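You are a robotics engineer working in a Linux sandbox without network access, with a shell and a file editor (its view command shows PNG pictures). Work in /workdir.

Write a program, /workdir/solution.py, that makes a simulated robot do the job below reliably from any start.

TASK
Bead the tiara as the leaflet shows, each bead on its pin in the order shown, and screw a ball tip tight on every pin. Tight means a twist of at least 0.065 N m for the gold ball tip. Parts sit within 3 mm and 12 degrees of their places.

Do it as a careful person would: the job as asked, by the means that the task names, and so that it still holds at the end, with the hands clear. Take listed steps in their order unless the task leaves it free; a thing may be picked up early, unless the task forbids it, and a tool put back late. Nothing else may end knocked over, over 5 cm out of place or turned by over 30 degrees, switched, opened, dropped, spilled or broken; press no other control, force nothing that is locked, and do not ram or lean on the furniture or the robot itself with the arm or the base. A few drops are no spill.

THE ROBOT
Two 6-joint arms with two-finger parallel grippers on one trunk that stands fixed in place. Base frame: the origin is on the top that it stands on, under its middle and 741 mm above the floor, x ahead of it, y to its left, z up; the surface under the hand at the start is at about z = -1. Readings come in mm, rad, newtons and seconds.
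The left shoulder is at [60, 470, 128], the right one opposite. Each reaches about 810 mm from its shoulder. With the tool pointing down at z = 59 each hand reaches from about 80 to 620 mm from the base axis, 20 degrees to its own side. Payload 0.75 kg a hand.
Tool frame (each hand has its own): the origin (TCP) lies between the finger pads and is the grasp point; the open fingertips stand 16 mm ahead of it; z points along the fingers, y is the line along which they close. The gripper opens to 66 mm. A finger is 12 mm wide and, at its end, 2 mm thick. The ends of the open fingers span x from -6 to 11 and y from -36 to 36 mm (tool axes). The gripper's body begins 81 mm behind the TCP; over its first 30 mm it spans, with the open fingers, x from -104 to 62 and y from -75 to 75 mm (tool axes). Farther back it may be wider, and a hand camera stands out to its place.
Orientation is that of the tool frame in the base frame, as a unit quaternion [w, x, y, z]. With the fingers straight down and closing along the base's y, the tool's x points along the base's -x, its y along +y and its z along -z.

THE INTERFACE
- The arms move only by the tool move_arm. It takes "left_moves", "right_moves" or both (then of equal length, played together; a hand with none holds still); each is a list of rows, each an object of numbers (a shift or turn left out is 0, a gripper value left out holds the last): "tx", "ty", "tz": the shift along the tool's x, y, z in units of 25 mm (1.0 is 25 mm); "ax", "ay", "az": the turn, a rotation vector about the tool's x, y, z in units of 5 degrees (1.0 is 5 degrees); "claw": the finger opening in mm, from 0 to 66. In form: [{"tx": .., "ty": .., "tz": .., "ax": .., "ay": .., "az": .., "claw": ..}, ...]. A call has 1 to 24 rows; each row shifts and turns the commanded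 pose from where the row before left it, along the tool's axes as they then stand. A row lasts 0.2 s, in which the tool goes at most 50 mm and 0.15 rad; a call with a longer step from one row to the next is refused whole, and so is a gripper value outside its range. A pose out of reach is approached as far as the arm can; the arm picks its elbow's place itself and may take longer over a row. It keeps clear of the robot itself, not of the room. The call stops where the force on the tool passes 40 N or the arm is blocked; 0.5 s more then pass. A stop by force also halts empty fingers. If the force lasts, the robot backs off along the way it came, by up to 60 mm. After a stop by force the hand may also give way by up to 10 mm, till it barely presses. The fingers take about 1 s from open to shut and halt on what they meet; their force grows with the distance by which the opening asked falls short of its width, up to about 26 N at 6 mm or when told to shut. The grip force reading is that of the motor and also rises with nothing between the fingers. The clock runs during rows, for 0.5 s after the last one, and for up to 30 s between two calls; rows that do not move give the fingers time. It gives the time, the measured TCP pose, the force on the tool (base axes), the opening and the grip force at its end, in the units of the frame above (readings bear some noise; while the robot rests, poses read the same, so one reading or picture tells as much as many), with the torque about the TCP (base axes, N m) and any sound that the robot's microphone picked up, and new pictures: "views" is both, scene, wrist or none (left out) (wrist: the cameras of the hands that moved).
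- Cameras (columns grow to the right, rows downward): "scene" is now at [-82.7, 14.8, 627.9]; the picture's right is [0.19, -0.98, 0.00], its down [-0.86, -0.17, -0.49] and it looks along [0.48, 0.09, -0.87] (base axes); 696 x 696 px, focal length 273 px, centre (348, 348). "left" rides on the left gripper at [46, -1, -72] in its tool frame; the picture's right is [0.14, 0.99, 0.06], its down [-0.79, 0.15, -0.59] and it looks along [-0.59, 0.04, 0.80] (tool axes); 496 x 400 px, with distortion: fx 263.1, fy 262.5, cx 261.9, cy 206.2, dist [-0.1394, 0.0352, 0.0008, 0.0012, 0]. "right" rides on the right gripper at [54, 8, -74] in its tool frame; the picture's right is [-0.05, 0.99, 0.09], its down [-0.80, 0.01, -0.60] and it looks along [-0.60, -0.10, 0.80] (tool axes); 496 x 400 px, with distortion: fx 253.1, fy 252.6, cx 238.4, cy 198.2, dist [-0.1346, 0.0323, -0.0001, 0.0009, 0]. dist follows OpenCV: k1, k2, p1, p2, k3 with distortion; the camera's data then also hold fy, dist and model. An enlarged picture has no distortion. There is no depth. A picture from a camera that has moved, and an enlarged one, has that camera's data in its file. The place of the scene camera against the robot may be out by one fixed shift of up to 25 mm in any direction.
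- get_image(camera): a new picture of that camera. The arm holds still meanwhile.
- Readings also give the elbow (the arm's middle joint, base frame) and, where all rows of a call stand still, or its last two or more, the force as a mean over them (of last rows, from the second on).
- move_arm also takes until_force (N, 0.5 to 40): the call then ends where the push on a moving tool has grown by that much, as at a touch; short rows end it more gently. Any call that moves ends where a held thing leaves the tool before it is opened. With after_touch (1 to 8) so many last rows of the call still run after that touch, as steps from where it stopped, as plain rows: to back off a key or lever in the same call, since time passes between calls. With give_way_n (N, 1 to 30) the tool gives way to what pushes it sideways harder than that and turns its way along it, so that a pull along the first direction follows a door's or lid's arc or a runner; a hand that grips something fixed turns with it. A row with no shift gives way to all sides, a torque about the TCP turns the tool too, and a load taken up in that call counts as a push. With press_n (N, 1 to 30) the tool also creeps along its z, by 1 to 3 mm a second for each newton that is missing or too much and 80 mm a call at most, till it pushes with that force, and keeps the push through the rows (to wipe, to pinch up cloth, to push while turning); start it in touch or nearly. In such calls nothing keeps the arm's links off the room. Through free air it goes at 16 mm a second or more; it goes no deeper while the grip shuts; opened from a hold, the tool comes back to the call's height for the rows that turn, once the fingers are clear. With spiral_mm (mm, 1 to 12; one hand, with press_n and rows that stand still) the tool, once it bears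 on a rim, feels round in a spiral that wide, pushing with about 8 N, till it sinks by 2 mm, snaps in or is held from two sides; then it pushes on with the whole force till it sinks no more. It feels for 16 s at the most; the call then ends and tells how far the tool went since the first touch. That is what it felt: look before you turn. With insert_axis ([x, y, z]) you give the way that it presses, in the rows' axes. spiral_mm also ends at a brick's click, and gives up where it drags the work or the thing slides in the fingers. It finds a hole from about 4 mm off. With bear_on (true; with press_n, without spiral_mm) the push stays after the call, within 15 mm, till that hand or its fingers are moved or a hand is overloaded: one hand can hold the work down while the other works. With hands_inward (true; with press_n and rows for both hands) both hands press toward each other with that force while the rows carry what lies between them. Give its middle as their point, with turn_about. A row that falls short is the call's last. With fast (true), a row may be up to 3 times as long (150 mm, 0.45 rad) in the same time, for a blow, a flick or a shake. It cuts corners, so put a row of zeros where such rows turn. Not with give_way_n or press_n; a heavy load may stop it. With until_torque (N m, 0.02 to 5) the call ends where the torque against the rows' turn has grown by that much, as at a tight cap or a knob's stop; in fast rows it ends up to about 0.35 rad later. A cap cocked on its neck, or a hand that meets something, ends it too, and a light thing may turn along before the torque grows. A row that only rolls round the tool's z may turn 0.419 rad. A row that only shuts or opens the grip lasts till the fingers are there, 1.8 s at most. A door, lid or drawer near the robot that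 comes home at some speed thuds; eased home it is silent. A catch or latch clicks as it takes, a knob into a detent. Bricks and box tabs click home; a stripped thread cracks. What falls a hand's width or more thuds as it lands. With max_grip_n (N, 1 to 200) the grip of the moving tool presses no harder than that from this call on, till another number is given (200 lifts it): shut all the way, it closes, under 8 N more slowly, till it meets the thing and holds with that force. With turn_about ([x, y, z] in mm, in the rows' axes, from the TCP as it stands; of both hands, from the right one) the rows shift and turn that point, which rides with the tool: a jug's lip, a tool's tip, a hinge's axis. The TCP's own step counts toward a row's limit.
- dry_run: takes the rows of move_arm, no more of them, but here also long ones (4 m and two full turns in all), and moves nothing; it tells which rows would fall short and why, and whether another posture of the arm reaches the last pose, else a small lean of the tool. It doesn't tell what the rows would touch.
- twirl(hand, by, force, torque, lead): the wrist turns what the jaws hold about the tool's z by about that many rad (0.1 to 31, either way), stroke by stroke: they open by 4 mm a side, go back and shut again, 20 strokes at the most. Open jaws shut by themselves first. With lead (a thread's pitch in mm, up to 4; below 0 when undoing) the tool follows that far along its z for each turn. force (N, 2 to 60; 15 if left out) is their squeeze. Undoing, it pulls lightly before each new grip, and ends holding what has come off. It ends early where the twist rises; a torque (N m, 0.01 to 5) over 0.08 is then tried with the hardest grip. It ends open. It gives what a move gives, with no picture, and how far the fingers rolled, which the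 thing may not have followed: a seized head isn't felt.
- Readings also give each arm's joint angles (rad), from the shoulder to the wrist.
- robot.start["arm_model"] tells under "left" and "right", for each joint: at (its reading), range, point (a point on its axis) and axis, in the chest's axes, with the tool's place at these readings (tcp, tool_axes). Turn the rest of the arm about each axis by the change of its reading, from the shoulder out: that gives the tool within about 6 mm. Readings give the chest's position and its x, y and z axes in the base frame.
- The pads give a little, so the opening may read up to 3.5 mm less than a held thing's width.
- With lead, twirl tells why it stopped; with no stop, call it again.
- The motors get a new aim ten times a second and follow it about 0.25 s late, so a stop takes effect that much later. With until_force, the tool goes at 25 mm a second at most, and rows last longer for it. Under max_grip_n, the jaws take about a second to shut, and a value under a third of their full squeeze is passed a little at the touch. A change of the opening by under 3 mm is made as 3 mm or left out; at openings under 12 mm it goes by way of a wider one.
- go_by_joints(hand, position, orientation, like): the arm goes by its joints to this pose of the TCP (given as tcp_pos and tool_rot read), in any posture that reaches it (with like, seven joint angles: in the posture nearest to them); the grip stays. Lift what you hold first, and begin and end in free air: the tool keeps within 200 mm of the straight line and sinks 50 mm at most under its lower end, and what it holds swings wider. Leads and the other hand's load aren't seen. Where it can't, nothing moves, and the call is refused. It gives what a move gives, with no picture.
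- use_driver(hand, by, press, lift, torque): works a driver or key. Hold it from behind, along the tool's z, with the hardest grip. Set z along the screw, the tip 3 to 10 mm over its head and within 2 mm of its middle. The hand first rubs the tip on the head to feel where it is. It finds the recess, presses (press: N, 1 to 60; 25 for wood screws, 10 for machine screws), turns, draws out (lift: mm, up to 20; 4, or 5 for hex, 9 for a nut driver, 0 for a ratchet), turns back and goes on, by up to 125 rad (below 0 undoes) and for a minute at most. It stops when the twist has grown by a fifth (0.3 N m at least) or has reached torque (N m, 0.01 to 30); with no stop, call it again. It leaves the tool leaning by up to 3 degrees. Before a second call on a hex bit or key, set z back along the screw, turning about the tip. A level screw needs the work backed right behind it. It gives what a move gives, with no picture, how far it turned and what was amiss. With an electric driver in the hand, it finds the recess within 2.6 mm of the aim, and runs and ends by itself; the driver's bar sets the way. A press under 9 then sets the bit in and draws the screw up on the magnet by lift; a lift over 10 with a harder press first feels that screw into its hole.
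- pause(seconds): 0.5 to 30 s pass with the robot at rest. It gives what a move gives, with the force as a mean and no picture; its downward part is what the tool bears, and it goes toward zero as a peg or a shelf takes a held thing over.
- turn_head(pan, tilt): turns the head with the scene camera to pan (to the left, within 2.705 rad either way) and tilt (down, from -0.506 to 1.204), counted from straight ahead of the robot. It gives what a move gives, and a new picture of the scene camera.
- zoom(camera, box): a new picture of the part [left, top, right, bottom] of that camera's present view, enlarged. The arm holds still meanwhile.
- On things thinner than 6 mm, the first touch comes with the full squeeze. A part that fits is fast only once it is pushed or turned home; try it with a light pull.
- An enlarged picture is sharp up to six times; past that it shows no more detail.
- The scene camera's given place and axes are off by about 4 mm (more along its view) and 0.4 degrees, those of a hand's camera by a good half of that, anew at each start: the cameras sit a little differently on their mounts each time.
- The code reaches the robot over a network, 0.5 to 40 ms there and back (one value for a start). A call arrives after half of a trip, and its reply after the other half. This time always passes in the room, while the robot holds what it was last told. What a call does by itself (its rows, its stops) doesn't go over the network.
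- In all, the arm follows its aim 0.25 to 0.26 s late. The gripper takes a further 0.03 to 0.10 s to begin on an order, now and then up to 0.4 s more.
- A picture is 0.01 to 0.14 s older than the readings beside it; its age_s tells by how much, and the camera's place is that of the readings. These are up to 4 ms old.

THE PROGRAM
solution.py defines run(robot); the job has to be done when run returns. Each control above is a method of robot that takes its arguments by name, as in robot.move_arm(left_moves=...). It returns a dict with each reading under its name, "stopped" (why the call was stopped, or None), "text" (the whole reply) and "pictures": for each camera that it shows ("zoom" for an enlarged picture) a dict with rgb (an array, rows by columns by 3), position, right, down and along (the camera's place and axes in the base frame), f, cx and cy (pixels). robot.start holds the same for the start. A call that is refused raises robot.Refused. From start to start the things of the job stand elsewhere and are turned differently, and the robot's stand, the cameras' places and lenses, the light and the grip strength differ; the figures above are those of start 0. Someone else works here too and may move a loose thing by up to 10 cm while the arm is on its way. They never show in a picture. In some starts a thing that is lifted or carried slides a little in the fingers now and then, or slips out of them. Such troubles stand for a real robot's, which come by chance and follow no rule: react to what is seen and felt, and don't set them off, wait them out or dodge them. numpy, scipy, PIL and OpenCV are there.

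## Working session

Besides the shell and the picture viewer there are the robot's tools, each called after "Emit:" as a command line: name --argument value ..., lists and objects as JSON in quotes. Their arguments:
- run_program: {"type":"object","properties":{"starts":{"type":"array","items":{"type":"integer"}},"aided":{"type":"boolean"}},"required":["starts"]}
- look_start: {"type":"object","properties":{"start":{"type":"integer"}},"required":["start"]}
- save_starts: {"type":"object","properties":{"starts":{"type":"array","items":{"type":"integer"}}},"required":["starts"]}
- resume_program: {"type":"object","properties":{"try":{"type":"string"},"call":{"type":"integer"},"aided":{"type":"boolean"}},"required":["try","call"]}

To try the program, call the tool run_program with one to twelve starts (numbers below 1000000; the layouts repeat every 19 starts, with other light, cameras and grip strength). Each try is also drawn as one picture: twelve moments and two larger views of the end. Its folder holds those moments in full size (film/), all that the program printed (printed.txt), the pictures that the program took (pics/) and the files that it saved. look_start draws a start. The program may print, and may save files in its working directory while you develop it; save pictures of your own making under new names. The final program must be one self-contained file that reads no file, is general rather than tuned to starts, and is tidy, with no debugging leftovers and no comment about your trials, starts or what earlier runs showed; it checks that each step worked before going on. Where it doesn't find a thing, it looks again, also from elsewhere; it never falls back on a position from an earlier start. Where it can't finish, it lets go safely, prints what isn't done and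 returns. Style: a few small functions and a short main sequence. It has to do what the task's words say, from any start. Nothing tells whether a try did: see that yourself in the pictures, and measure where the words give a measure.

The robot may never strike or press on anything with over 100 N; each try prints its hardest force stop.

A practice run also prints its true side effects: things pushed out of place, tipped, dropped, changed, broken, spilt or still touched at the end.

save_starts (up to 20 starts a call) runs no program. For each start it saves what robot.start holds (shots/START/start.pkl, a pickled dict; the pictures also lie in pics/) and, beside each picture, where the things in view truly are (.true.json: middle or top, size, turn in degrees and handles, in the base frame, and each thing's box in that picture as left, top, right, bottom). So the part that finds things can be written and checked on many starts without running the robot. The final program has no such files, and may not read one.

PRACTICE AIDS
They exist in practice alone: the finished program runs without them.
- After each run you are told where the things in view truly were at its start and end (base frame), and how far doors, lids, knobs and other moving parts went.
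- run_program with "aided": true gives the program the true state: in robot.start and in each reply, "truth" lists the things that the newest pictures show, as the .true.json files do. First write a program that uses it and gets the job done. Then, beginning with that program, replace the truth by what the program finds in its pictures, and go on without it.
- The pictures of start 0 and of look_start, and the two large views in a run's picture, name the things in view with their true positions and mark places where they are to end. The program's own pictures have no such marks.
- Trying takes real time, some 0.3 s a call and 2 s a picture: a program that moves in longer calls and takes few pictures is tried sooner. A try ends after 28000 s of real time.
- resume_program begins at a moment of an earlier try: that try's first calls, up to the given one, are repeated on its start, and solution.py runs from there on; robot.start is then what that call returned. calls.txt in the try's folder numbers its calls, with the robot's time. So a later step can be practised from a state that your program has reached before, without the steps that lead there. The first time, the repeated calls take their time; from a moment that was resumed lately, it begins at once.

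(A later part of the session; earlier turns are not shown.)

```bash
cd /workdir && cat src/e_bench.py src/f_cell.py
```

```text
# ---------------------------------------------------------------- the bench and ways through it

HOVER = 22
SPARE = 0.08
SPINS = np.array([turn(UP * np.radians(spin)) for spin in range(0, 360, 15)])


class Bench:
    """What stands on the table, and where a hand may go among it."""

    PEGS = np.array(list(product((-101, -41, 19), (-236, -181, -126, 126, 181, 236), [4])))
    CLIPS = np.array([-68 * level(131), -68 * level(-131)]) + UP * 19
    MOUNTS = np.array([[0, 0, 50, 56]] + [[60, y, top, radius] for y in (470, -470) for top, radius in ((170, 75), (120, 112))])

    def __init__(self):
        self.tiara, self.leaflet, self.loose = Tiara(), Leaflet(), []
        self.kit, self.shunned = self.tiara.pose, []

    @property
    def board(self):
        """The board lies as the kit was found, and slides along with the tiara."""
        return Pose([*self.tiara.pose.p[:2], self.kit.p[2]], self.kit.R)

    def slabs(self, points):
        """For table, board, disc and band: how far points lie outside each, and how far above it."""
        x, y, z = np.moveaxis(self.board.inverse()(points) / self.tiara.size, -1, 0)
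        r = np.hypot(x, y)
        outside = [r * 0 - 1e3, np.maximum(abs(x + 23.5) - 120.5, abs(y) - 282), r - 66, np.maximum(abs(r - 68) - 2.5, x - 48)]
        return np.array(outside) * self.tiara.size, np.array([z + 11.5, z, z - 12, z - 15]) * self.tiara.size

    def floor(self, point):
        """The point under a point on which a thing would come to rest."""
        outside, above = self.slabs(point)
        return point - UP * above[:3][outside[:3] < 0].min()

    def is_open(self, point):
        """Whether a loose part can lie at a point: not on the robot's own mounts, nor in the band."""
        in_band = self.slabs(point)[0][3] < 4
        return point[0] > -20 and not in_band and (length(self.MOUNTS[:, :2] - point[:2]) > 0.9 * self.MOUNTS[:, 3]).all()

    def columns(self, but):
        """Top middle and radius of each upright round obstacle."""
        tiara, size = self.tiara, self.tiara.size
        found = [[*top, 1.5] for top in self.board(self.PEGS * size)] + [[*top, 9] for top in self.board(self.CLIPS * size)]
        found += [[*part.pose.p + UP * part.kind.reach, part.kind.reach + 1] for part in self.loose if part is not but]
        for pin in tiara.pins:
            found += [[*tiara.pose(pin.foot * size), 5]] + [[*tiara.end(pin), 4]] * (pin is not but)
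            found += [[*tiara.seat(pin, i) + UP * kind.height * 0.4, kind.radius] for i, kind in enumerate(pin.stack) if pin is not but]
        return np.vstack([found, self.MOUNTS])

    def clearings(self, arms, but):
        """Level spots, clear of other things, that both hands can reach; the roomiest first."""
        columns, found = self.columns(but), []
        for point in product(range(110, 420, 20), range(-120, 121, 20), [0]):
            spot = self.floor(np.array(point, float))
            ground = [self.floor(spot + 14 * level(a))[2] for a in range(0, 360, 45)]
            room = min((length(columns[:, :2] - spot[:2]) - columns[:, 3]).min(), self.gaps(spot[None] + UP * 20, columns)[4, 0] - 70)
            reached = all(length(spot + UP * 240 - arm.chain.shoulder) < 585 for arm in arms)
            if reached and room > 22 and np.ptp(ground) < 1 and self.slabs(spot)[0][3] > 14:
                found.append((min(room, 45) + 0.5 * spot[2] - 0.05 * length(spot - self.tiara.pose.p), spot))
        return [spot for _, spot in sorted(found, key=lambda item: -item[0])]

    def side_wall(self, points):
        """The distance of points from the wall at the table's right end."""
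        return self.kit.inverse()(points)[..., 1] + 675

    def gaps(self, points, columns):
        """The distance of each point from each obstacle."""
        outside, above = self.slabs(points)
        x, y, z = self.leaflet.pose.inverse()(points).T
        card = np.maximum.reduce([(z * Leaflet.lean - x) * 0.86 - 4, abs(y) - Leaflet.half_width - 4, z - Leaflet.height - 4])
        lamp, wall = length(np.c_[x - 60, y - 350, z - 300]) - 100, np.minimum(170 - x, self.side_wall(points))
        pole = np.hypot(points[:, 0] + 0.13 * points[:, 2], points[:, 1]) - 42
        near = columns[length(columns[:, :2] - points[:, :2].mean(0)) < 220 + columns[:, 3]]
        beside = np.hypot(points[:, 0] - near[:, :1], points[:, 1] - near[:, 1:2]) - near[:, 3:]
        return np.vstack([np.maximum(outside, above), card, lamp, wall, pole, np.maximum(beside, points[:, 2] - near[:, 2:3])])

    def room(self, arm, pose):
        cloud, margin = arm.cloud(arm.opening)
        return (self.gaps(pose(cloud), self.columns(None)) - margin).min()

    def stances(self, arm, site, tilt, point, opening, but=None, rise=HOVER, leeway=0):
        """Cost and pose of each way to have a site at a point of the tool, tilted against the site's axis; best first."""
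        poses = [Pose(site.p - R @ point, R) for R in site.R @ SPINS @ pointing_down(0, tilt) if R[2, 2] < -0.45 and abs(R[2, 1]) < 0.3]
        poses = [pose for pose in poses if not any(length(pose.p - bad.p) < 6 and length(rotvec(pose.R @ bad.R.T)) < 0.15 for bad in self.shunned)]
        if not poses:
            return []
        (cloud, margin), columns, found = arm.cloud(opening), self.columns(but), []
        sight = np.linspace(point, arm.eye.p, 16)[1:]
        for pose in poses:
            gaps = (self.gaps(pose(cloud), columns) - margin).min(1)
            q = arm.chain.inverse(pose, SPARE) if gaps.min() > -leeway else None
            if q is not None and arm.chain.inverse(pose.moved(UP * rise), SPARE) is not None:
                strain = 0.1 * q[5] ** 2 + 0.3 * q[3] ** 2 + 3 * np.exp(-3 * q[2]) + 10 * abs(pose.R[2, 1])
                hidden = max(6 - self.gaps(pose(sight), columns).min(), 0)
                found.append((3 * np.exp(-gaps / 5).sum() + 10 * max(-gaps.min(), 0) + strain + hidden, pose))
        return sorted(found, key=first)

    def shortfall(self, arm, path):
        """By how much hand or elbow come too near to anything along a list of joint angles; more room is asked far from both ends."""
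        (cloud, margin), columns = arm.cloud(arm.opening, laden=True), self.columns(None)
        steps = [q for a, b in zip(path, path[1:]) for q in np.linspace(a, b, 2 + int(abs(b - a).max() / 0.03))]
        hands = [arm.chain.pose(q)(cloud) for q in steps]
        gaps = np.array([(self.gaps(hand, columns) - margin).min() for hand in hands])
        out, back = (0.2 * np.array([length(hand - hands[end]).mean() for hand in hands]) + min(gaps[end], 2) - 2 for end in (0, -1))
        elbow = self.side_wall(np.array([arm.chain.elbow(q) for q in steps]))
        return max((np.minimum(np.minimum(out, back), 10) - gaps).max(), min(elbow[0], 90) - elbow.min())

    def route(self, arm, goal):
        """Joint angles that lead to a goal, as low over the table as is safe; or None."""
        tried = []
        for via, rises in product([[]] + [[q] for q in arm.waypoints], sorted(product((0, 25, 55, 100, 160), repeat=2), key=sum)):
            path = [arm.raised(arm.q, rises[0]), *via, arm.raised(goal, rises[1]), goal]
            tried.append((self.shortfall(arm, [arm.q] + path), path))
            if tried[-1][0] <= 0:
                break
        shortfall, path = min(tried, key=first)
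        return path if shortfall < 8 else None


# ---------------------------------------------------------------- finding things and getting the arms true

class Cell:
    """The robot at its bench."""

    def __init__(self, robot):
        self.robot, self.bench, self.arms = robot, Bench(), [Arm(robot, side) for side in ("left", "right")]
        self.tiara, self.lens, self.head, self.grey = self.bench.tiara, None, None, np.zeros(2)

    def travel(self, arm, goal, opening=None):
        """Take an arm through free air to the given joint angles."""
        for _ in range(2):
            path = self.bench.route(arm, goal)
            if path is None:
                raise Setback(f"there is no free way for the {arm.side} arm")
            arm.follow(path, opening=opening)
            if abs(arm.q - goal).max() < 0.06:
                return
        raise Setback(f"the {arm.side} arm falls short of its goal")

    def park(self, arms):
        for arm in arms:
            if abs(arm.q - arm.park).max() > 0.06:
                self.travel(arm, arm.park)

    def can_go(self, arm, pose):
        goal = arm.chain.inverse(pose)
        return goal is not None and self.bench.route(arm, goal) is not None

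    def go(self, arm, pose, opening=None):
        """Take a tool to a pose in free air, with the other arm out of the way."""
        goal = arm.chain.inverse(pose)
        if goal is None:
            raise Setback(f"a pose is out of the {arm.side} arm's reach")
        self.park(other for other in self.arms if other is not arm)
        self.travel(arm, goal, opening)

    def gets_to(self, arm, pose, opening=None):
        """Go to a pose that can be done without; tells whether that worked."""
        try:
            self.go(arm, pose, opening)
        except Setback:
            return False
        return True

    def overlook(self, point, radius):
        return enlarge(self.robot, "scene", self.lens, self.head, np.array(point, float), radius)

    def find_kit(self):
        """Find tiara and leaflet from the head; gives the view that shows them."""
        for pan in (0.0, 0.4, -0.4):
            self.lens = self.robot.turn_head(pan=pan, tilt=1.1)["pictures"]["scene"]
            self.head = camera_of(self.lens)
            view, tiara = self.overlook([400, 300 * pan, 60], 380), self.tiara
            starts = [view.align(tiara, Pose([290, 300 * pan, z]), 180) for z in (-40, 5, 50)]
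            pose, share = best(view.fit(tiara, view.align(tiara, start.moved(0, UP * yaw), 12), [4, 4, 3, 2, 2], [20, 20, 20, 0.005, 0.005, 0.05])
                               for start in starts for yaw in (-0.2, -0.1, 0, 0.1, 0.2))
            if share > 0.55:
                self.grey = tiara.grey(view, pose)
                self.bench.kit = tiara.pose = Pose(view.at_height(view.project(pose.p), 5), pose.R)
                self.find_leaflet(view)
                return view
        raise Setback("the tiara is not seen")

    def find_leaflet(self, view):
        leaflet, near = self.bench.leaflet, self.tiara.pose * Pose([150, -10, -9])
        starts = [view.align(leaflet, near.moved(UP * z, UP * yaw), 90) for z in (-15, 15) for yaw in (-0.12, -0.04, 0.04, 0.12)]
        pose, share = best(view.fit(leaflet, start, [12, 8, 6, 4, 3, 2], [30, 30, 15, 0.005, 0.01, 0.1]) for start in starts)
        leaflet.pose = Pose(view.at_height(view.project(pose.p), near.p[2]), pose.R) if share > 0.55 else near * Pose([-40, 0, 0])

    def true_eye(self, arm):
        """Find where a hand's camera sits, from the sight of its open fingers."""
        view = enlarge(self.robot, arm.side, arm.lens, arm.eye, np.array([3.0, 0, 0]), 45)
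        pose, share = view.fit(Fingers(arm.opening), Pose([0, 0, 0]), [12, 12, 8, 6, 4, 3, 2], [3, 3, 3, 0.001, 0.001, 0.001])
        if share > 0.6:
            arm.eye = pose.inverse() * arm.eye
        return share > 0.6

    def sight_tiara(self, arm, doubt):
        """The tiara's pose per unit of size in the axes of a hand's camera, or None; doubt is in mm."""
        tiara = self.tiara
        view = arm.look(tiara.pose([-15, 0, 20]), 100 + doubt)
        starts = [view.align(tiara, tiara.pose.moved(UP * z * doubt), 10 + 1.5 * doubt) for z in (-0.5, 0, 0.5)]
        pose, share = best(view.fit(tiara, view.align(tiara, start.moved(0, UP * yaw * (doubt + 20)), 6), [6, 6, 4, 4, 3, 2, 2], [15] * 3 + [0.06] * 3)
                           for start in starts for yaw in (-0.002, 0, 0.002))
        if share > 0.55:
            arm.grey, seen = tiara.grey(view, pose), view.camera.inverse() * pose
            return Pose(seen.p / tiara.size, seen.R)

    def solve(self, sightings, near):
        """Find the tiara's pose and size and each joint's offset, so that all sightings agree."""
        def unpack(x):
            return Pose(x[:3], turn(UP * x[3])), x[4], dict(zip(self.arms, x[5:].reshape(2, 6)))

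        def misses(x):
            pose, size, offsets = unpack(x)
            told = [arm.nominal.pose(q + offsets[arm]) * arm.eye * Pose(seen.p * size, seen.R) for arm, q, seen in sightings]
            return np.r_[(x - prior) / doubt, np.ravel([np.r_[(t([-30, 0, 20]) - pose([-30, 0, 20])) / 0.6, rotvec(t.R @ pose.R.T) / 0.006] for t in told])]

        prior = np.r_[near.p, rotvec(near.R)[2], 1, np.zeros(12)]
        doubt = np.r_[25, 25, 10, 0.015, 0.05, np.radians([0.8, 0.8, 0.8, 3, 2, 5] * 2)]
        rough = least_squares(misses, prior, x_scale=doubt, loss="soft_l1", f_scale=2, max_nfev=30)
        self.tiara.pose, self.tiara.size, offsets = unpack(least_squares(misses, rough.x, x_scale=doubt, loss="cauchy", f_scale=3, max_nfev=15).x)
        self.bench.kit = self.tiara.pose
        for arm in self.arms:
            arm.chain = Chain(self.robot.start, arm.side, offsets[arm])

    def viewpoints(self, arm):
        """Poses from which a hand sees the tiara, each as unlike the earlier ones as can be."""
        poses = []
        for gap, lean, tilt, yaw in product((190, 140), (0, -0.35, 0.35), (0, -15, 15, -30, 30), range(0, 360, 30)):
            R = pointing_down(yaw, tilt) @ turn([lean, 0, 0])
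            poses.append(Pose(self.tiara.pose([-15, 0, 20]) - R @ [-25, 0, gap], R))
        poses = [(pose, arm.chain.inverse(pose.moved(pose.axis * -10), SPARE)) for pose in poses if self.bench.room(arm, pose) > 25]
        poses = [(pose, q * [3, 3, 3, 1, 1, 0.5]) for pose, q in poses if q is not None and abs(q[5]) < 2.6]
        apart = np.full(len(poses), np.inf)
        for _ in range(min(len(poses), 14)):
            pose, q = poses[apart.argmax()]
            apart = np.minimum(apart, [length(other - q) for _, other in poses])
            yield pose

    def calibrate(self):
        """Look at the tiara from many sides with both hands, to learn where the hands truly are."""
        sightings, near = [], self.tiara.pose
        for arm in self.arms:
            count, eye_found = 0, self.true_eye(arm)
            for pose in self.viewpoints(arm):
                if count < 8 and self.gets_to(arm, pose):
                    eye_found, seen = eye_found or self.true_eye(arm), self.sight_tiara(arm, 40 / (1 + 2 * count))
                    if seen:
                        sightings, count = sightings + [(arm, arm.q, seen)], count + 1
                        self.solve(sightings, near)
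            if count < 4:
                raise Setback(f"the {arm.side} hand does not see the tiara well enough")

    def get_ready(self):
        """Find the kit, true up hands and head on the tiara, and find the loose parts."""
        for arm in self.arms:
            arm.follow([arm.park], opening=66)
        view = self.find_kit()
        self.calibrate()
        self.true_head(view)
        self.survey()

    def true_head(self, view):
        tiara = self.tiara
        starts = [view.align(tiara, tiara.pose.moved(view.camera.axis * depth), 40) for depth in (-25, 0, 25)]
        pose, _ = best(view.fit(tiara, start, [4, 4, 3, 2, 2], [20, 20, 20, 0.003, 0.003, 0.01]) for start in starts)
        view.camera = self.head = self.head.moved(tiara.pose.p - pose.p)
        self.find_leaflet(view)
        self.kinds = {name: Kind(name, tiara.size) for name in KINDS}

    def parts_in(self, view, point, grey, kinds, expected=False):
        """Strength, pixel and likely place of each loose part that a view shows."""
        view.hide([self.bench.leaflet.pose(self.bench.leaflet.solid), *self.tiara.worn()])
        for kind in kinds:
            for strength, pixel in kind.spots(view, point, grey, expected):
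                above = view.at_height(pixel, self.tiara.pose.p[2] + kind.radius)
                place = view.at_height(pixel, self.bench.floor(above)[2] + kind.radius)
                if self.bench.is_open(place):
                    yield strength, pixel, Part(kind, place)

    def check_tiara(self):
        """See from the head whether the tiara has been moved, and follow it if so."""
        tiara, view = self.tiara, self.overlook(self.tiara.pose.p, 200)
        starts = [tiara.pose] + [view.align(tiara, tiara.pose.moved(0, UP * yaw), 120) for yaw in (-0.3, -0.15, 0, 0.15, 0.3)]
        pose, share = best(view.fit(tiara, view.align(tiara, start, 8), [4, 4, 3, 2, 2], [20, 20, 0.1, 0.002, 0.002, 0.1]) for start in starts)
        if share > 0.55 and length(pose.p - tiara.pose.p) > 5:
            self.bench.kit = tiara.pose = pose

    def survey(self):
        """Find the loose parts from the head."""
        self.park(self.arms)
        self.check_tiara()
        found = []
        for point in product((110, 360), (-280, 10, 300), [0]):
            found += self.parts_in(self.overlook(point, 165), np.array(point), self.grey, self.kinds.values())
        self.bench.loose = []
        for _, _, part in sorted(found, key=lambda seen: -seen[0]):
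            if all(length(part.pose.p - other.pose.p) > 11 for other in self.bench.loose):
                self.bench.loose.append(part)
```

```bash
cd /workdir && cat src/g_pick.py
```

```text
# ---------------------------------------------------------------- picking up and setting down

LEANS = {0: 8, 8: 10, 16: 13, None: 30}  # the cost of setting a part down at each lean (degrees), or just as it lay


class Held(Part):
    """A part as it sits in the fingers of a tool that takes it at a pose: they centre it, and square it if they can."""

    def __init__(self, part, tool):
        inside = tool.inverse() * part.pose
        axis = inside.axis * (-1 if part.kind.is_bead and inside.axis[2] > 0 else 1)
        super().__init__(part.kind, inside.p * [1, 0, 1])
        self.crosswise, self.tilt_as_taken = abs(axis[1]) > 0.35, tilt_of(tool.R[2])
        self.pose.R = inside.R if self.crosswise else pointing_down(0, tilt_of(axis)).T


def pinch(part, slant):
    """Where the middle of a part is to sit in the axes of a tool that is so many degrees off the vertical."""
    below = (part.kind.depth(part.pose.axis) - 2 - 4 * np.sin(np.radians(slant))) / np.cos(np.radians(min(slant, 70)))
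    return np.array([3.3 if part.kind.is_bead or slant > 3 else 0.7, 0, np.clip(15 - below, 9, 12)])


def span(kind):
    """The opening with which the fingers come and go."""
    return 2 * kind.radius + 9


def tilt_of(axis):
    """The tilt in degrees that a tool needs to have an axis, given in its own axes, upright."""
    return np.degrees(np.arctan2(axis[0], -axis[2]))


def watch(cell, arm, part):
    """Take a close view of a loose part and learn from it; tells whether it is there."""
    view, at = arm.look(part.pose.p, 30), part.pose.p
    seen = [(length(other.pose.p - at), pixel) for _, pixel, other in cell.parts_in(view, at, arm.grey, [part.kind], expected=True)]
    if part.kind.colour_shows(view, view.project(at), view.px_per_mm(at), arm.grey, expected=True):
        seen.append((10, view.project(at)))
    return any(off < 25 and part.learn(view, pixel) for off, pixel in sorted(seen, key=first))


def lookouts(cell, point, gap, subject):
    """The handier arm that can look at a point from a gap beyond its fingers, with cost and pose of each way to do it."""
    for arm in sorted(cell.arms, key=lambda arm: length(arm.chain.shoulder - point) - 60 * (abs(arm.q - arm.park).max() > 0.06)):
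        ways = [(cost + abs(tilt + 15) / 15, pose) for tilt in (-30, -15, 0, 38)
                for cost, pose in cell.bench.stances(arm, Pose(point), tilt, np.array([3.3, 0, gap]), 45, subject, rise=0)]
        if ways:
            return arm, sorted(ways, key=first)
    return None, []


def circle(cell, point, subject, count, gap=68):
    """Take a hand to so many lookouts on different sides of a point, one after the other."""
    (arm, ways), rays = lookouts(cell, point, gap, subject), []
    ways = [(cost, pose, unit(point - pose(arm.eye.p))) for cost, pose in ways]
    while ways and len(rays) < count:
        ways.sort(key=lambda way: way[0] + sum(15 * max(0.8 - angle(way[2], other), 0) for other in rays))
        _, pose, ray = ways.pop(0)
        if cell.gets_to(arm, pose, 45):
            rays.append(ray)
            yield arm


def inspect(cell, part):
    """Look at a part from several sides, till it is clear how it lies; tells whether it is there."""
    part.sightings, misses = [], 0
    for arm in circle(cell, part.pose.p, part, 5):
        misses += not watch(cell, arm, part)
        if len(part.sightings) > 1 and part.lead > 0.2 or misses > 1 + len(part.sightings):
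            break
    return len(part.sightings) > 1


def suspects(cell, kind, near):
    """Parts of a kind: those known, then those that the head sees anew, then those that the hands' cameras find."""
    for again in (False, True):
        if again:
            cell.survey()
        yield from sorted((part for part in cell.bench.loose if part.kind is kind), key=lambda part: length(part.pose.p - near))
    for point in sorted(product(range(50, 540, 120), range(-420, 421, 120), [0]), key=lambda point: length(point - cell.tiara.pose.p)):
        point = cell.bench.floor(np.array(point, float))
        for arm in circle(cell, point, None, 1, gap=150):
            for _, _, part in list(cell.parts_in(arm.look(point, 105), point, arm.grey, [kind])):
                cell.bench.loose.append(part)
                yield part


def locate(cell, kind, near):
    """A loose part of a kind, with its pose known from close by."""
    for part in suspects(cell, kind, near):
        if inspect(cell, part):
            return part
        cell.bench.loose.remove(part)
    raise Setback(f"no {kind.name} is found")


def holds(cell, part, tilts, slack=9, leeway=0):
    """Cost, arm, pose and opening of ways to take a part so that its axis has one of the tilts against the tool."""
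    kind, opening = part.kind, 2 * part.kind.radius + slack
    sites = [part.pose] + [Pose(part.pose.p, standing(-part.pose.axis))] * kind.is_bead
    for arm, site, tilt in product(cell.arms, sites, tilts):
        point = pinch(part, abs(abs(tilt) - np.degrees(angle(site.axis, UP))))
        for cost, pose in cell.bench.stances(arm, site, tilt, point, opening, part, leeway=leeway)[:1]:
            yield cost + abs(tilt) / 15, arm, pose, opening


def crosswise_holds(cell, part, slack, leeway):
    """The same for taking a lying part by its ends, or askew."""
    opening = 2 * part.kind.reach + slack + 1
    for arm, tilt in product(cell.arms, (0, 12, -12, 24, -24, 36, -36)):
        for cost, pose in cell.bench.stances(arm, Pose(part.pose.p), tilt, pinch(part, abs(tilt)), opening, part, leeway=leeway):
            along = abs(pose.R[:, 1] @ part.pose.axis)
            if along > 0.4:
                yield cost + abs(tilt) / 15 + 20 * (1 - along), arm, pose, opening


def take(cell, arm, part, pose, opening):
    """Pick a part up with the tool at about the given pose; tells whether it lay as planned and was taken."""
    planned, kind = part.pose, part.kind
    cell.go(arm, pose.moved(UP * HOVER), opening)
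    if not watch(cell, arm, part):
        raise Setback(f"the {kind.name} is not where it was seen")
    agreement = part.pose.axis @ planned.axis
    if (abs(agreement) if kind.is_bead else agreement) < np.cos(0.17) or length(part.pose.p - planned.p) > 4:
        return False
    pose = pose.moved(part.pose.p - planned.p)
    arm.glide(pose.moved(UP * 9))
    arm.glide(pose, touching=True)
    arm.grip(0)
    arm.held = Held(part, arm.tool)
    cell.bench.loose.remove(part)
    arm.rise(HOVER)
    check_hold(arm)
    return True


def check_hold(arm):
    kind = arm.held.kind
    if arm.opening < 2 * kind.radius - 5:
        arm.held = None
        raise Setback(f"the {kind.name} is not in the fingers")


def follow_held(arm, view):
    """Bring the pose of the held part in the fingers up to date, and mark it as hiding."""
    check_hold(arm)
    kind, tool = arm.held.kind, arm.tool
    now, doubts = tool * arm.held.pose, ([1, 0.7, 1.5], 0.06 if kind.is_bead else 0.01)
    pose, share = best(kind.fit(view, start, *doubts) for start in (now, view.align(kind, now, 5, np.array([UP, tool.R[:, 1] * 0.2]))))
    fits = [(pose, share + 0.2)] + [kind.fit(view, pose.moved(0, tool.R[:, 1] * slip), *doubts) for slip in (-0.45, -0.22, 0.22, 0.45)]
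    pose, share = best((pose, share + 0.3 * kind.marks_show(view, pose)) for pose, share in fits)
    if share > 0.5:
        arm.held.pose = tool.inverse() * pose
    view.hide([(tool * arm.held.pose)(kind.solid * 1.05)])


def headroom(held, R):
    """How high the middle of a held part is when it, or a fingertip before it, comes to the floor."""
    return UP * max(held.kind.depth(R @ held.pose.axis), 1 - ((Fingers.END - held.pose.p) @ R[2]).min())


def placing(cell, arm, held, lean, spots, handy=True):
    """A pose of the tool that has a held part at a lean on one of the spots, handy for the next grip; or None."""
    if held.crosswise and lean is not None:
        return None
    tilt = held.tilt_as_taken if lean is None else tilt_of(held.pose.axis) - np.sign(held.pose.axis[0]) * lean
    middle = headroom(held, pointing_down(0, tilt))
    for spot in spots:
        for _, pose in cell.bench.stances(arm, Pose(spot + middle), tilt, held.pose.p, 2 * held.kind.reach + 9, held):
            lying = Part(held.kind, spot + middle)
            lying.pose.R = standing(pose.R @ held.pose.axis)
            if lean is not None or not handy or lying.pose.axis[2] < -0.7 or any(holds(cell, lying, (0, 54, -54, 66, -66))):
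                return pose


def set_down(cell, arm):
    """Set the held part down where both hands can reach it, upright if that can be done."""
    part, spots = arm.held, cell.bench.clearings(cell.arms, None)
    poses = (placing(cell, arm, part, lean, spots, handy) for handy in (True, False) for lean in LEANS)
    pose = next(filter(None, poses), None)
    if pose is None:
        raise Setback(f"there is no place to set the {part.kind.name} down")
    cell.go(arm, pose.moved(UP * HOVER))
    follow_held(arm, arm.look(arm.tool(part.pose.p), 25))
    middle = pose(part.pose.p)
    pose = pose.moved(cell.bench.floor(middle) + headroom(part, pose.R) - middle)
    arm.glide(pose.moved(UP * 7))
    arm.glide(pose, touching=True)
    arm.grip(arm.opening + 10)
    arm.held = None
    cell.bench.loose.append(Part(part.kind, arm.tool(part.pose.p)))
    arm.rise(HOVER)
```

```bash
cd /workdir && cat src/h_mount.py src/i_main.py
```

```text
# ---------------------------------------------------------------- threading and screwing

SCREW_GRIP = np.array([0.7, 0, 8.5])
TWIST = 0.085
STANDOFF = 19


def follow_tiara(cell, view):
    """Bring the tiara's pose up to date by a close view; tells whether enough of it is seen."""
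    tiara, scale = cell.tiara, view.px_per_mm(cell.tiara.pose.p + UP * 30)
    now = Pose([*tiara.pose.p[:2], cell.bench.board.p[2]], turn(UP * rotvec(tiara.pose.R)[2]))
    pose, share = best(view.fit(tiara, start, scale * np.array([2, 1.5, 1, 0.7, 0.6]), [3, 3, 0.4, 0.002, 0.002, 0.03])
                       for start in (now, view.align(tiara, now, 8)))
    if share > 0.3:
        tiara.pose = pose
    return share > 0.3


def top_in(view, cell, arm, pin, reach):
    """Where the uppermost part on a pin shows, within a reach of its place; None if it is not there."""
    kind, seat = pin.stack[-1], cell.tiara.seat(pin, len(pin.stack) - 1)
    pose, share = best(kind.fit(view, start, [3, 3, 0.1], 0.01) for start in (Pose(seat), view.align(kind, Pose(seat), reach)))
    if share > (0.3 if kind.is_bead else 0.45) and kind.colour_shows(view, view.project(pose.p), view.px_per_mm(seat), arm.grey, expected=True):
        return pose.p


def follow_bead(cell, arm, pin, view):
    """Bring the tiara's pose up to date by the last bead on a pin."""
    bead = top_in(view, cell, arm, pin, 11) if pin.stack else None
    if bead is None:
        raise Setback(f"the {pin.name} pin is not where it was")
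    cell.tiara.pull(pin, bead)


def follow_thread(cell, pin, view):
    """Bring the tiara's pose up to date by the thread of a pin; tells whether that is seen."""
    tiara, thread = cell.tiara, Thread(cell.tiara.size)
    start = view.align(thread, Pose(tiara.end(pin)), 2.5)
    pose, share = view.fit(thread, start, view.px_per_mm(start.p) * np.array([0.7, 0.5, 0.4]), [1, 1] + [0.001] * 4)
    seen = share > 0.3 and view.sample(view.hidden, view.project(pose(thread.solid))).mean() <= 60
    if seen:
        tiara.pull(pin, pose.p)
    return seen


def strokes(cell, arm, pin, seat, kind):
    """Each clear screwing stroke round a pin, as its cost, the tool's axes at its start and its angle; best first."""
    ways = cell.bench.stances(arm, Pose(seat), 0, SCREW_GRIP - UP, span(kind), pin, STANDOFF + 3)
    ways = sorted(((arm.chain.inverse(pose)[5] * arm.chain.sense, cost, pose) for cost, pose in ways), key=first)
    return sorted(((0.2 * max(cost for _, cost, _ in ways[i:j + 1]) - min(end[0] - start[0], 4.5) + 0.01 * (j - i), start[2].R, end[0] - start[0])
                   for i, start in enumerate(ways) for j, end in enumerate(ways)
                   if j > i + 1 and end[0] - start[0] < (j - i + 0.5) * np.radians(15)), key=first)


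def mounting(cell, arm, pin, held, slip=0):
    """The axes with which a tool can put a held part on a pin, and the angle that it is free to roll from there; or None."""
    kind, tilt = held.kind, tilt_of(held.pose.axis) + slip
    seat = cell.tiara.seat(pin, len(pin.stack), kind)
    if held.crosswise or not kind.is_bead and abs(tilt) > 5:
        return None
    if not kind.is_bead:
        return next(((R, arc) for _, R, arc in strokes(cell, arm, pin, seat, kind)), None)
    rise = cell.tiara.end(pin)[2] + kind.height / 2 + STANDOFF - seat[2]
    return next(((pose.R, 0) for _, pose in cell.bench.stances(arm, Pose(seat), tilt, held.pose.p, span(kind), pin, rise)), None)


def plan(cell, part, pin):
    """Arm, pose and opening for taking a part, and whether it can then go straight to its pin; roomy grips come first."""
    kind, spots, upright = part.kind, cell.bench.clearings(cell.arms, part), part.pose.axis[2] > 0.9
    ends = {**LEANS, "pin": 0} if upright or kind.reach > 1.2 * kind.radius else LEANS
    for slack, leeway in ((9, 0), (5, 0), (5, 3), (5, 8)):
        grips = list(holds(cell, part, range(-90, 91, 6) if kind.is_bead else range(-138, 139, 6), slack, leeway))
        grips += [] if upright else sorted(crosswise_holds(cell, part, slack, leeway), key=first)[:6]
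        for _, end, (arm, pose, opening) in sorted(((cost + ends[end], end, grip) for cost, *grip in grips for end in ends), key=first):
            held = Held(part, pose)
            onward = all(mounting(cell, arm, pin, held, slip) for slip in (0, -3, 3)) if end == "pin" else placing(cell, arm, held, end, spots)
            if onward and cell.can_go(arm, pose.moved(UP * HOVER)):
                return arm, pose, opening, end == "pin"
    raise Setback(f"no hand can take the {kind.name}")


def fetch(cell, kind, pin):
    """Get a part into a hand that can put it on a pin, setting it upright or handing it over on the way if need be."""
    part = locate(cell, kind, cell.tiara.pose(pin.foot * [1, 8, 0]))
    for _ in range(7):
        arm, pose, opening, direct = plan(cell, part, pin)
        try:
            taken = take(cell, arm, part, pose, opening)
        except Setback:
            cell.bench.shunned.append(pose)
            raise
        if taken and direct:
            return arm
        if taken:
            set_down(cell, arm)
            part = locate(cell, kind, cell.bench.loose[-1].pose.p)
    raise Setback(f"the {kind.name} cannot be brought to the {pin.name} pin")


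def engagement(cell, arm, pin):
    """How far a pin's end has gone into the held part."""
    return cell.tiara.end(pin)[2] + arm.held.kind.height / 2 - arm.tool(arm.held.pose.p)[2]


def take_aim(cell, arm, pin):
    """Hover over a pin and see just where its end and the held part are; gives the angle that the hand is free to roll."""
    tiara, held, kind = cell.tiara, arm.held, arm.held.kind
    for _ in range(4):
        (R, arc), axis, end = mounting(cell, arm, pin, held) or (None, None), held.pose.axis, tiara.end(pin)
        if R is None:
            raise Setback(f"the {kind.name} is held badly for the {pin.name} pin")
        cell.go(arm, Pose(end + UP * (kind.height / 2 + STANDOFF) - R @ held.pose.p, R))
        view = arm.look(end + UP * 4, 45 if kind.is_bead else 24)
        follow_held(arm, view)
        if not (kind.is_bead and follow_tiara(cell, view)):
            follow_bead(cell, arm, pin, view)
        if (kind.is_bead or follow_thread(cell, pin, view)) and angle(axis, held.pose.axis) < 0.12 and length(tiara.end(pin) - end) < 5:
            return arc
    raise Setback(f"the end of the {pin.name} pin is not seen well")


def enter(cell, arm, pin, nudge):
    """Lower the held part onto the end of a pin; gives the tool's pose for the moment they meet."""
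    held = arm.held
    R = turn(np.cross(arm.tool.R @ held.pose.axis, UP)) @ arm.tool.R
    meeting = Pose(cell.tiara.end(pin) + UP * held.kind.height / 2 + nudge * unit(np.cross(R[:, 1], UP)) - R @ held.pose.p, R)
    for height in (10, 5.5, 3.5, 2):
        arm.glide(meeting.moved(UP * height))
    arm.glide(meeting.moved(UP * -5.5), touching=True)
    return meeting


def slide_home(cell, arm, pin, meeting):
    """Lower a bead down its pin; tells whether it went all the way."""
    kind = arm.held.kind
    way = cell.tiara.end(pin)[2] + kind.height / 2 - cell.tiara.seat(pin, len(pin.stack), kind)[2] - 1.5
    for asked, further in ((5.5, 10), (10, way)):
        if engagement(cell, arm, pin) < asked - 3.5:
            return False
        arm.glide(meeting.moved(UP * -further), touching=True)
    return engagement(cell, arm, pin) > way - 6


def comes_along(cell, arm, pin):
    """Pull the held ball tip up a little; tells whether the beads of a pin are seen to rise with it."""
    down, before = arm.tool, arm.look(cell.tiara.end(pin), 24)
    follow_held(arm, before)
    beads = np.vstack([kind.solid + cell.tiara.seat(pin, place) for place, kind in enumerate(pin.stack)][-2:])
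    beads = beads[before.sample(before.hidden, before.project(beads)) == 0]
    colours = before.sample(before.log, before.project(beads))
    for height, odds in ((6, 1.3), (9, 1.0)):
        arm.glide(down.moved(UP * height - 0.2 * height * down.R[:, 0]))
        after = arm.look(cell.tiara.end(pin), 24)
        carried = (after.camera * before.camera.inverse())(beads)
        if_left, if_carried = (length(after.sample(after.log, after.project(points)) - colours).sum() for points in (beads, carried))
        if if_left > odds * if_carried:
            return True
    return False


def start_thread(cell, arm, pin, arc):
    """Give a ball tip its first turn, and let it go if the thread has taken; tells whether it has."""
    stroke, _ = arm.roll(min(arc, 1.3), until_torque=TWIST)
    down = arm.tool
    if not comes_along(cell, arm, pin):
        return False
    arm.glide(down, touching=True)
    arm.grip(span(arm.held.kind))
    arm.roll(-stroke)
    return True


def mount(cell, arm, pin):
    """Put the held part on a pin and let it go."""
    kind = arm.held.kind
    for nudge in (0, 0, 1.2, -1.2):
        arc = take_aim(cell, arm, pin)
        meeting = enter(cell, arm, pin, nudge)
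        if slide_home(cell, arm, pin, meeting) if kind.is_bead else start_thread(cell, arm, pin, arc):
            arm.grip(span(kind))
            arm.held = None
            pin.stack.append(kind)
            return
        arm.rise(engagement(cell, arm, pin) + 8)
    raise Setback(f"the {kind.name} does not go onto the {pin.name} pin")


def sight_top(cell, arm, pin):
    return top_in(arm.look(cell.tiara.seat(pin, len(pin.stack) - 1), 22), cell, arm, pin, 7)


def is_on(cell, pin):
    """Whether the uppermost part that is thought to be on a pin is seen there from one of two sides."""
    seat = cell.tiara.seat(pin, len(pin.stack) - 1)
    return any(sight_top(cell, arm, pin) is not None for arm in circle(cell, seat, pin, 2))


def straddle(cell, arm, pin, R):
    """Centre the open fingers on the ball tip of a pin."""
    tiara, place = cell.tiara, len(pin.stack) - 1
    seen = sight_top(cell, arm, pin)
    if seen is None:
        raise Setback(f"the ball tip is not seen on the {pin.name} pin")
    tiara.pull(pin, seen)
    goal = Pose(tiara.seat(pin, place) - UP * 0.6 - R @ SCREW_GRIP, R)
    for _ in range(3):
        if length((goal.p - arm.tool.p) @ R / [1.0, 1.5, 1.8]) > 1 or angle(R[:, 0], arm.tool.R[:, 0]) > 0.1:
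            arm.glide(goal)


def tighten(cell, pin):
    """Screw the ball tip of a pin down, stroke by stroke, till it has withstood the twist twice."""
    kind, seat = pin.stack[-1], cell.tiara.seat(pin, len(pin.stack) - 1)
    ways = [(cost + length(arm.tool.p - seat), arm, R, arc) for arm in cell.arms for cost, R, arc in strokes(cell, arm, pin, seat, kind)[:1]]
    if not ways:
        raise Setback(f"no hand can turn the ball tip of the {pin.name} pin")
    (_, arm, R, arc), turned, stops = min(ways, key=first), 0.0, 0
    if length(arm.tool.p - seat) > 18:
        cell.go(arm, Pose(seat + UP * HOVER - R @ SCREW_GRIP, R), span(kind))
        straddle(cell, arm, pin, R)
    while turned < 12 * np.pi:
        straddle(cell, arm, pin, R)
        arm.grip(0)
        if arm.opening < 2 * kind.radius - 5:
            raise Setback(f"no ball tip is felt on the {pin.name} pin")
        stroke, stopped = arm.roll(arc, until_torque=TWIST)
        gripped, stops = abs(arm.opening - 2 * kind.radius + 1) < 2.5, (stops + 1) * stopped
        arm.grip(span(kind))
        if stops > 1 and stroke < 0.5 and gripped:
            return
        arm.roll(-stroke)
        turned += max(stroke, 1)
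    raise Setback(f"the ball tip of the {pin.name} pin does not get tight")


def withdraw(cell, arm):
    """Lift a hand straight up till it is clear of the floor and of any pin under it."""
    at = arm.tool.p
    tops = [end[2] + 30 for end in map(cell.tiara.end, cell.tiara.pins) if length((end - at)[:2]) < 25]
    height = max([cell.bench.floor(at)[2] + 35, *tops]) - at[2]
    if height > 3:
        arm.rise(height)


# ---------------------------------------------------------------- the job

STEPS = [("centre", "purple bead"), ("left outer", "blue bead"), ("left inner", "red bead"), ("right inner", "red bead"), ("right outer", "blue bead"),
         ("right inner", "white bead"), ("centre", "white bead"), ("left inner", "white bead"), ("centre", "red bead"), ("centre", "blue bead"),
         ("left inner", "ball tip"), ("right inner", "ball tip"), ("right outer", "ball tip"), ("left outer", "ball tip"), ("centre", "ball tip")]


def let_go(cell):
    """Get both hands empty and clear of the work."""
    for arm in cell.arms:
        if arm.held and arm.opening < 2 * arm.held.kind.radius - 5:
            arm.held = None
        if not arm.held and arm.opening < 20:
            arm.grip(23)
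        withdraw(cell, arm)
        if arm.held:
            set_down(cell, arm)
    cell.park(cell.arms)


def finish(cell, pin):
    """Check the bead just put on a pin, or tighten its ball tip; then lift the hand clear."""
    arm = min(cell.arms, key=lambda arm: length(arm.tool.p - cell.tiara.end(pin)))
    if not pin.stack[-1].is_bead:
        tighten(cell, pin)
    elif sight_top(cell, arm, pin) is None:
        raise Setback(f"the {pin.stack[-1].name} is not seen on the {pin.name} pin")
    for arm in cell.arms:
        withdraw(cell, arm)


def do_step(cell, pin, kind):
    """Put a part on a pin for good; after a setback, look afresh and try again."""
    below, offered, cell.bench.shunned = list(pin.stack), False, []
    for attempt in range(8):
        try:
            if attempt:
                let_go(cell)
                pin.stack = below + [kind] * offered
                cell.survey()
            if not (offered and is_on(cell, pin)):
                pin.stack = list(below)
                arm, offered = fetch(cell, kind, pin), True
                mount(cell, arm, pin)
            return finish(cell, pin)
        except Setback as setback:
            print(f"{kind.name} for the {pin.name} pin: {setback}")
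    raise Setback("it was tried too often")


def run(robot):
    cell, left = Cell(robot), list(STEPS)
    try:
        cell.get_ready()
        while left:
            name, kind = left[0]
            do_step(cell, next(pin for pin in cell.tiara.pins if pin.name == name), cell.kinds[kind])
            left.pop(0)
    except (Setback, robot.Refused) as setback:
        print(f"Stopped: {setback}")
    try:
        let_go(cell)
    except (Setback, robot.Refused) as setback:
        print(f"The hands are not put away: {setback}")
    print("Not done: " + ", ".join(f"{kind} on the {name} pin" for name, kind in left) if left else "The tiara is finished.")
```

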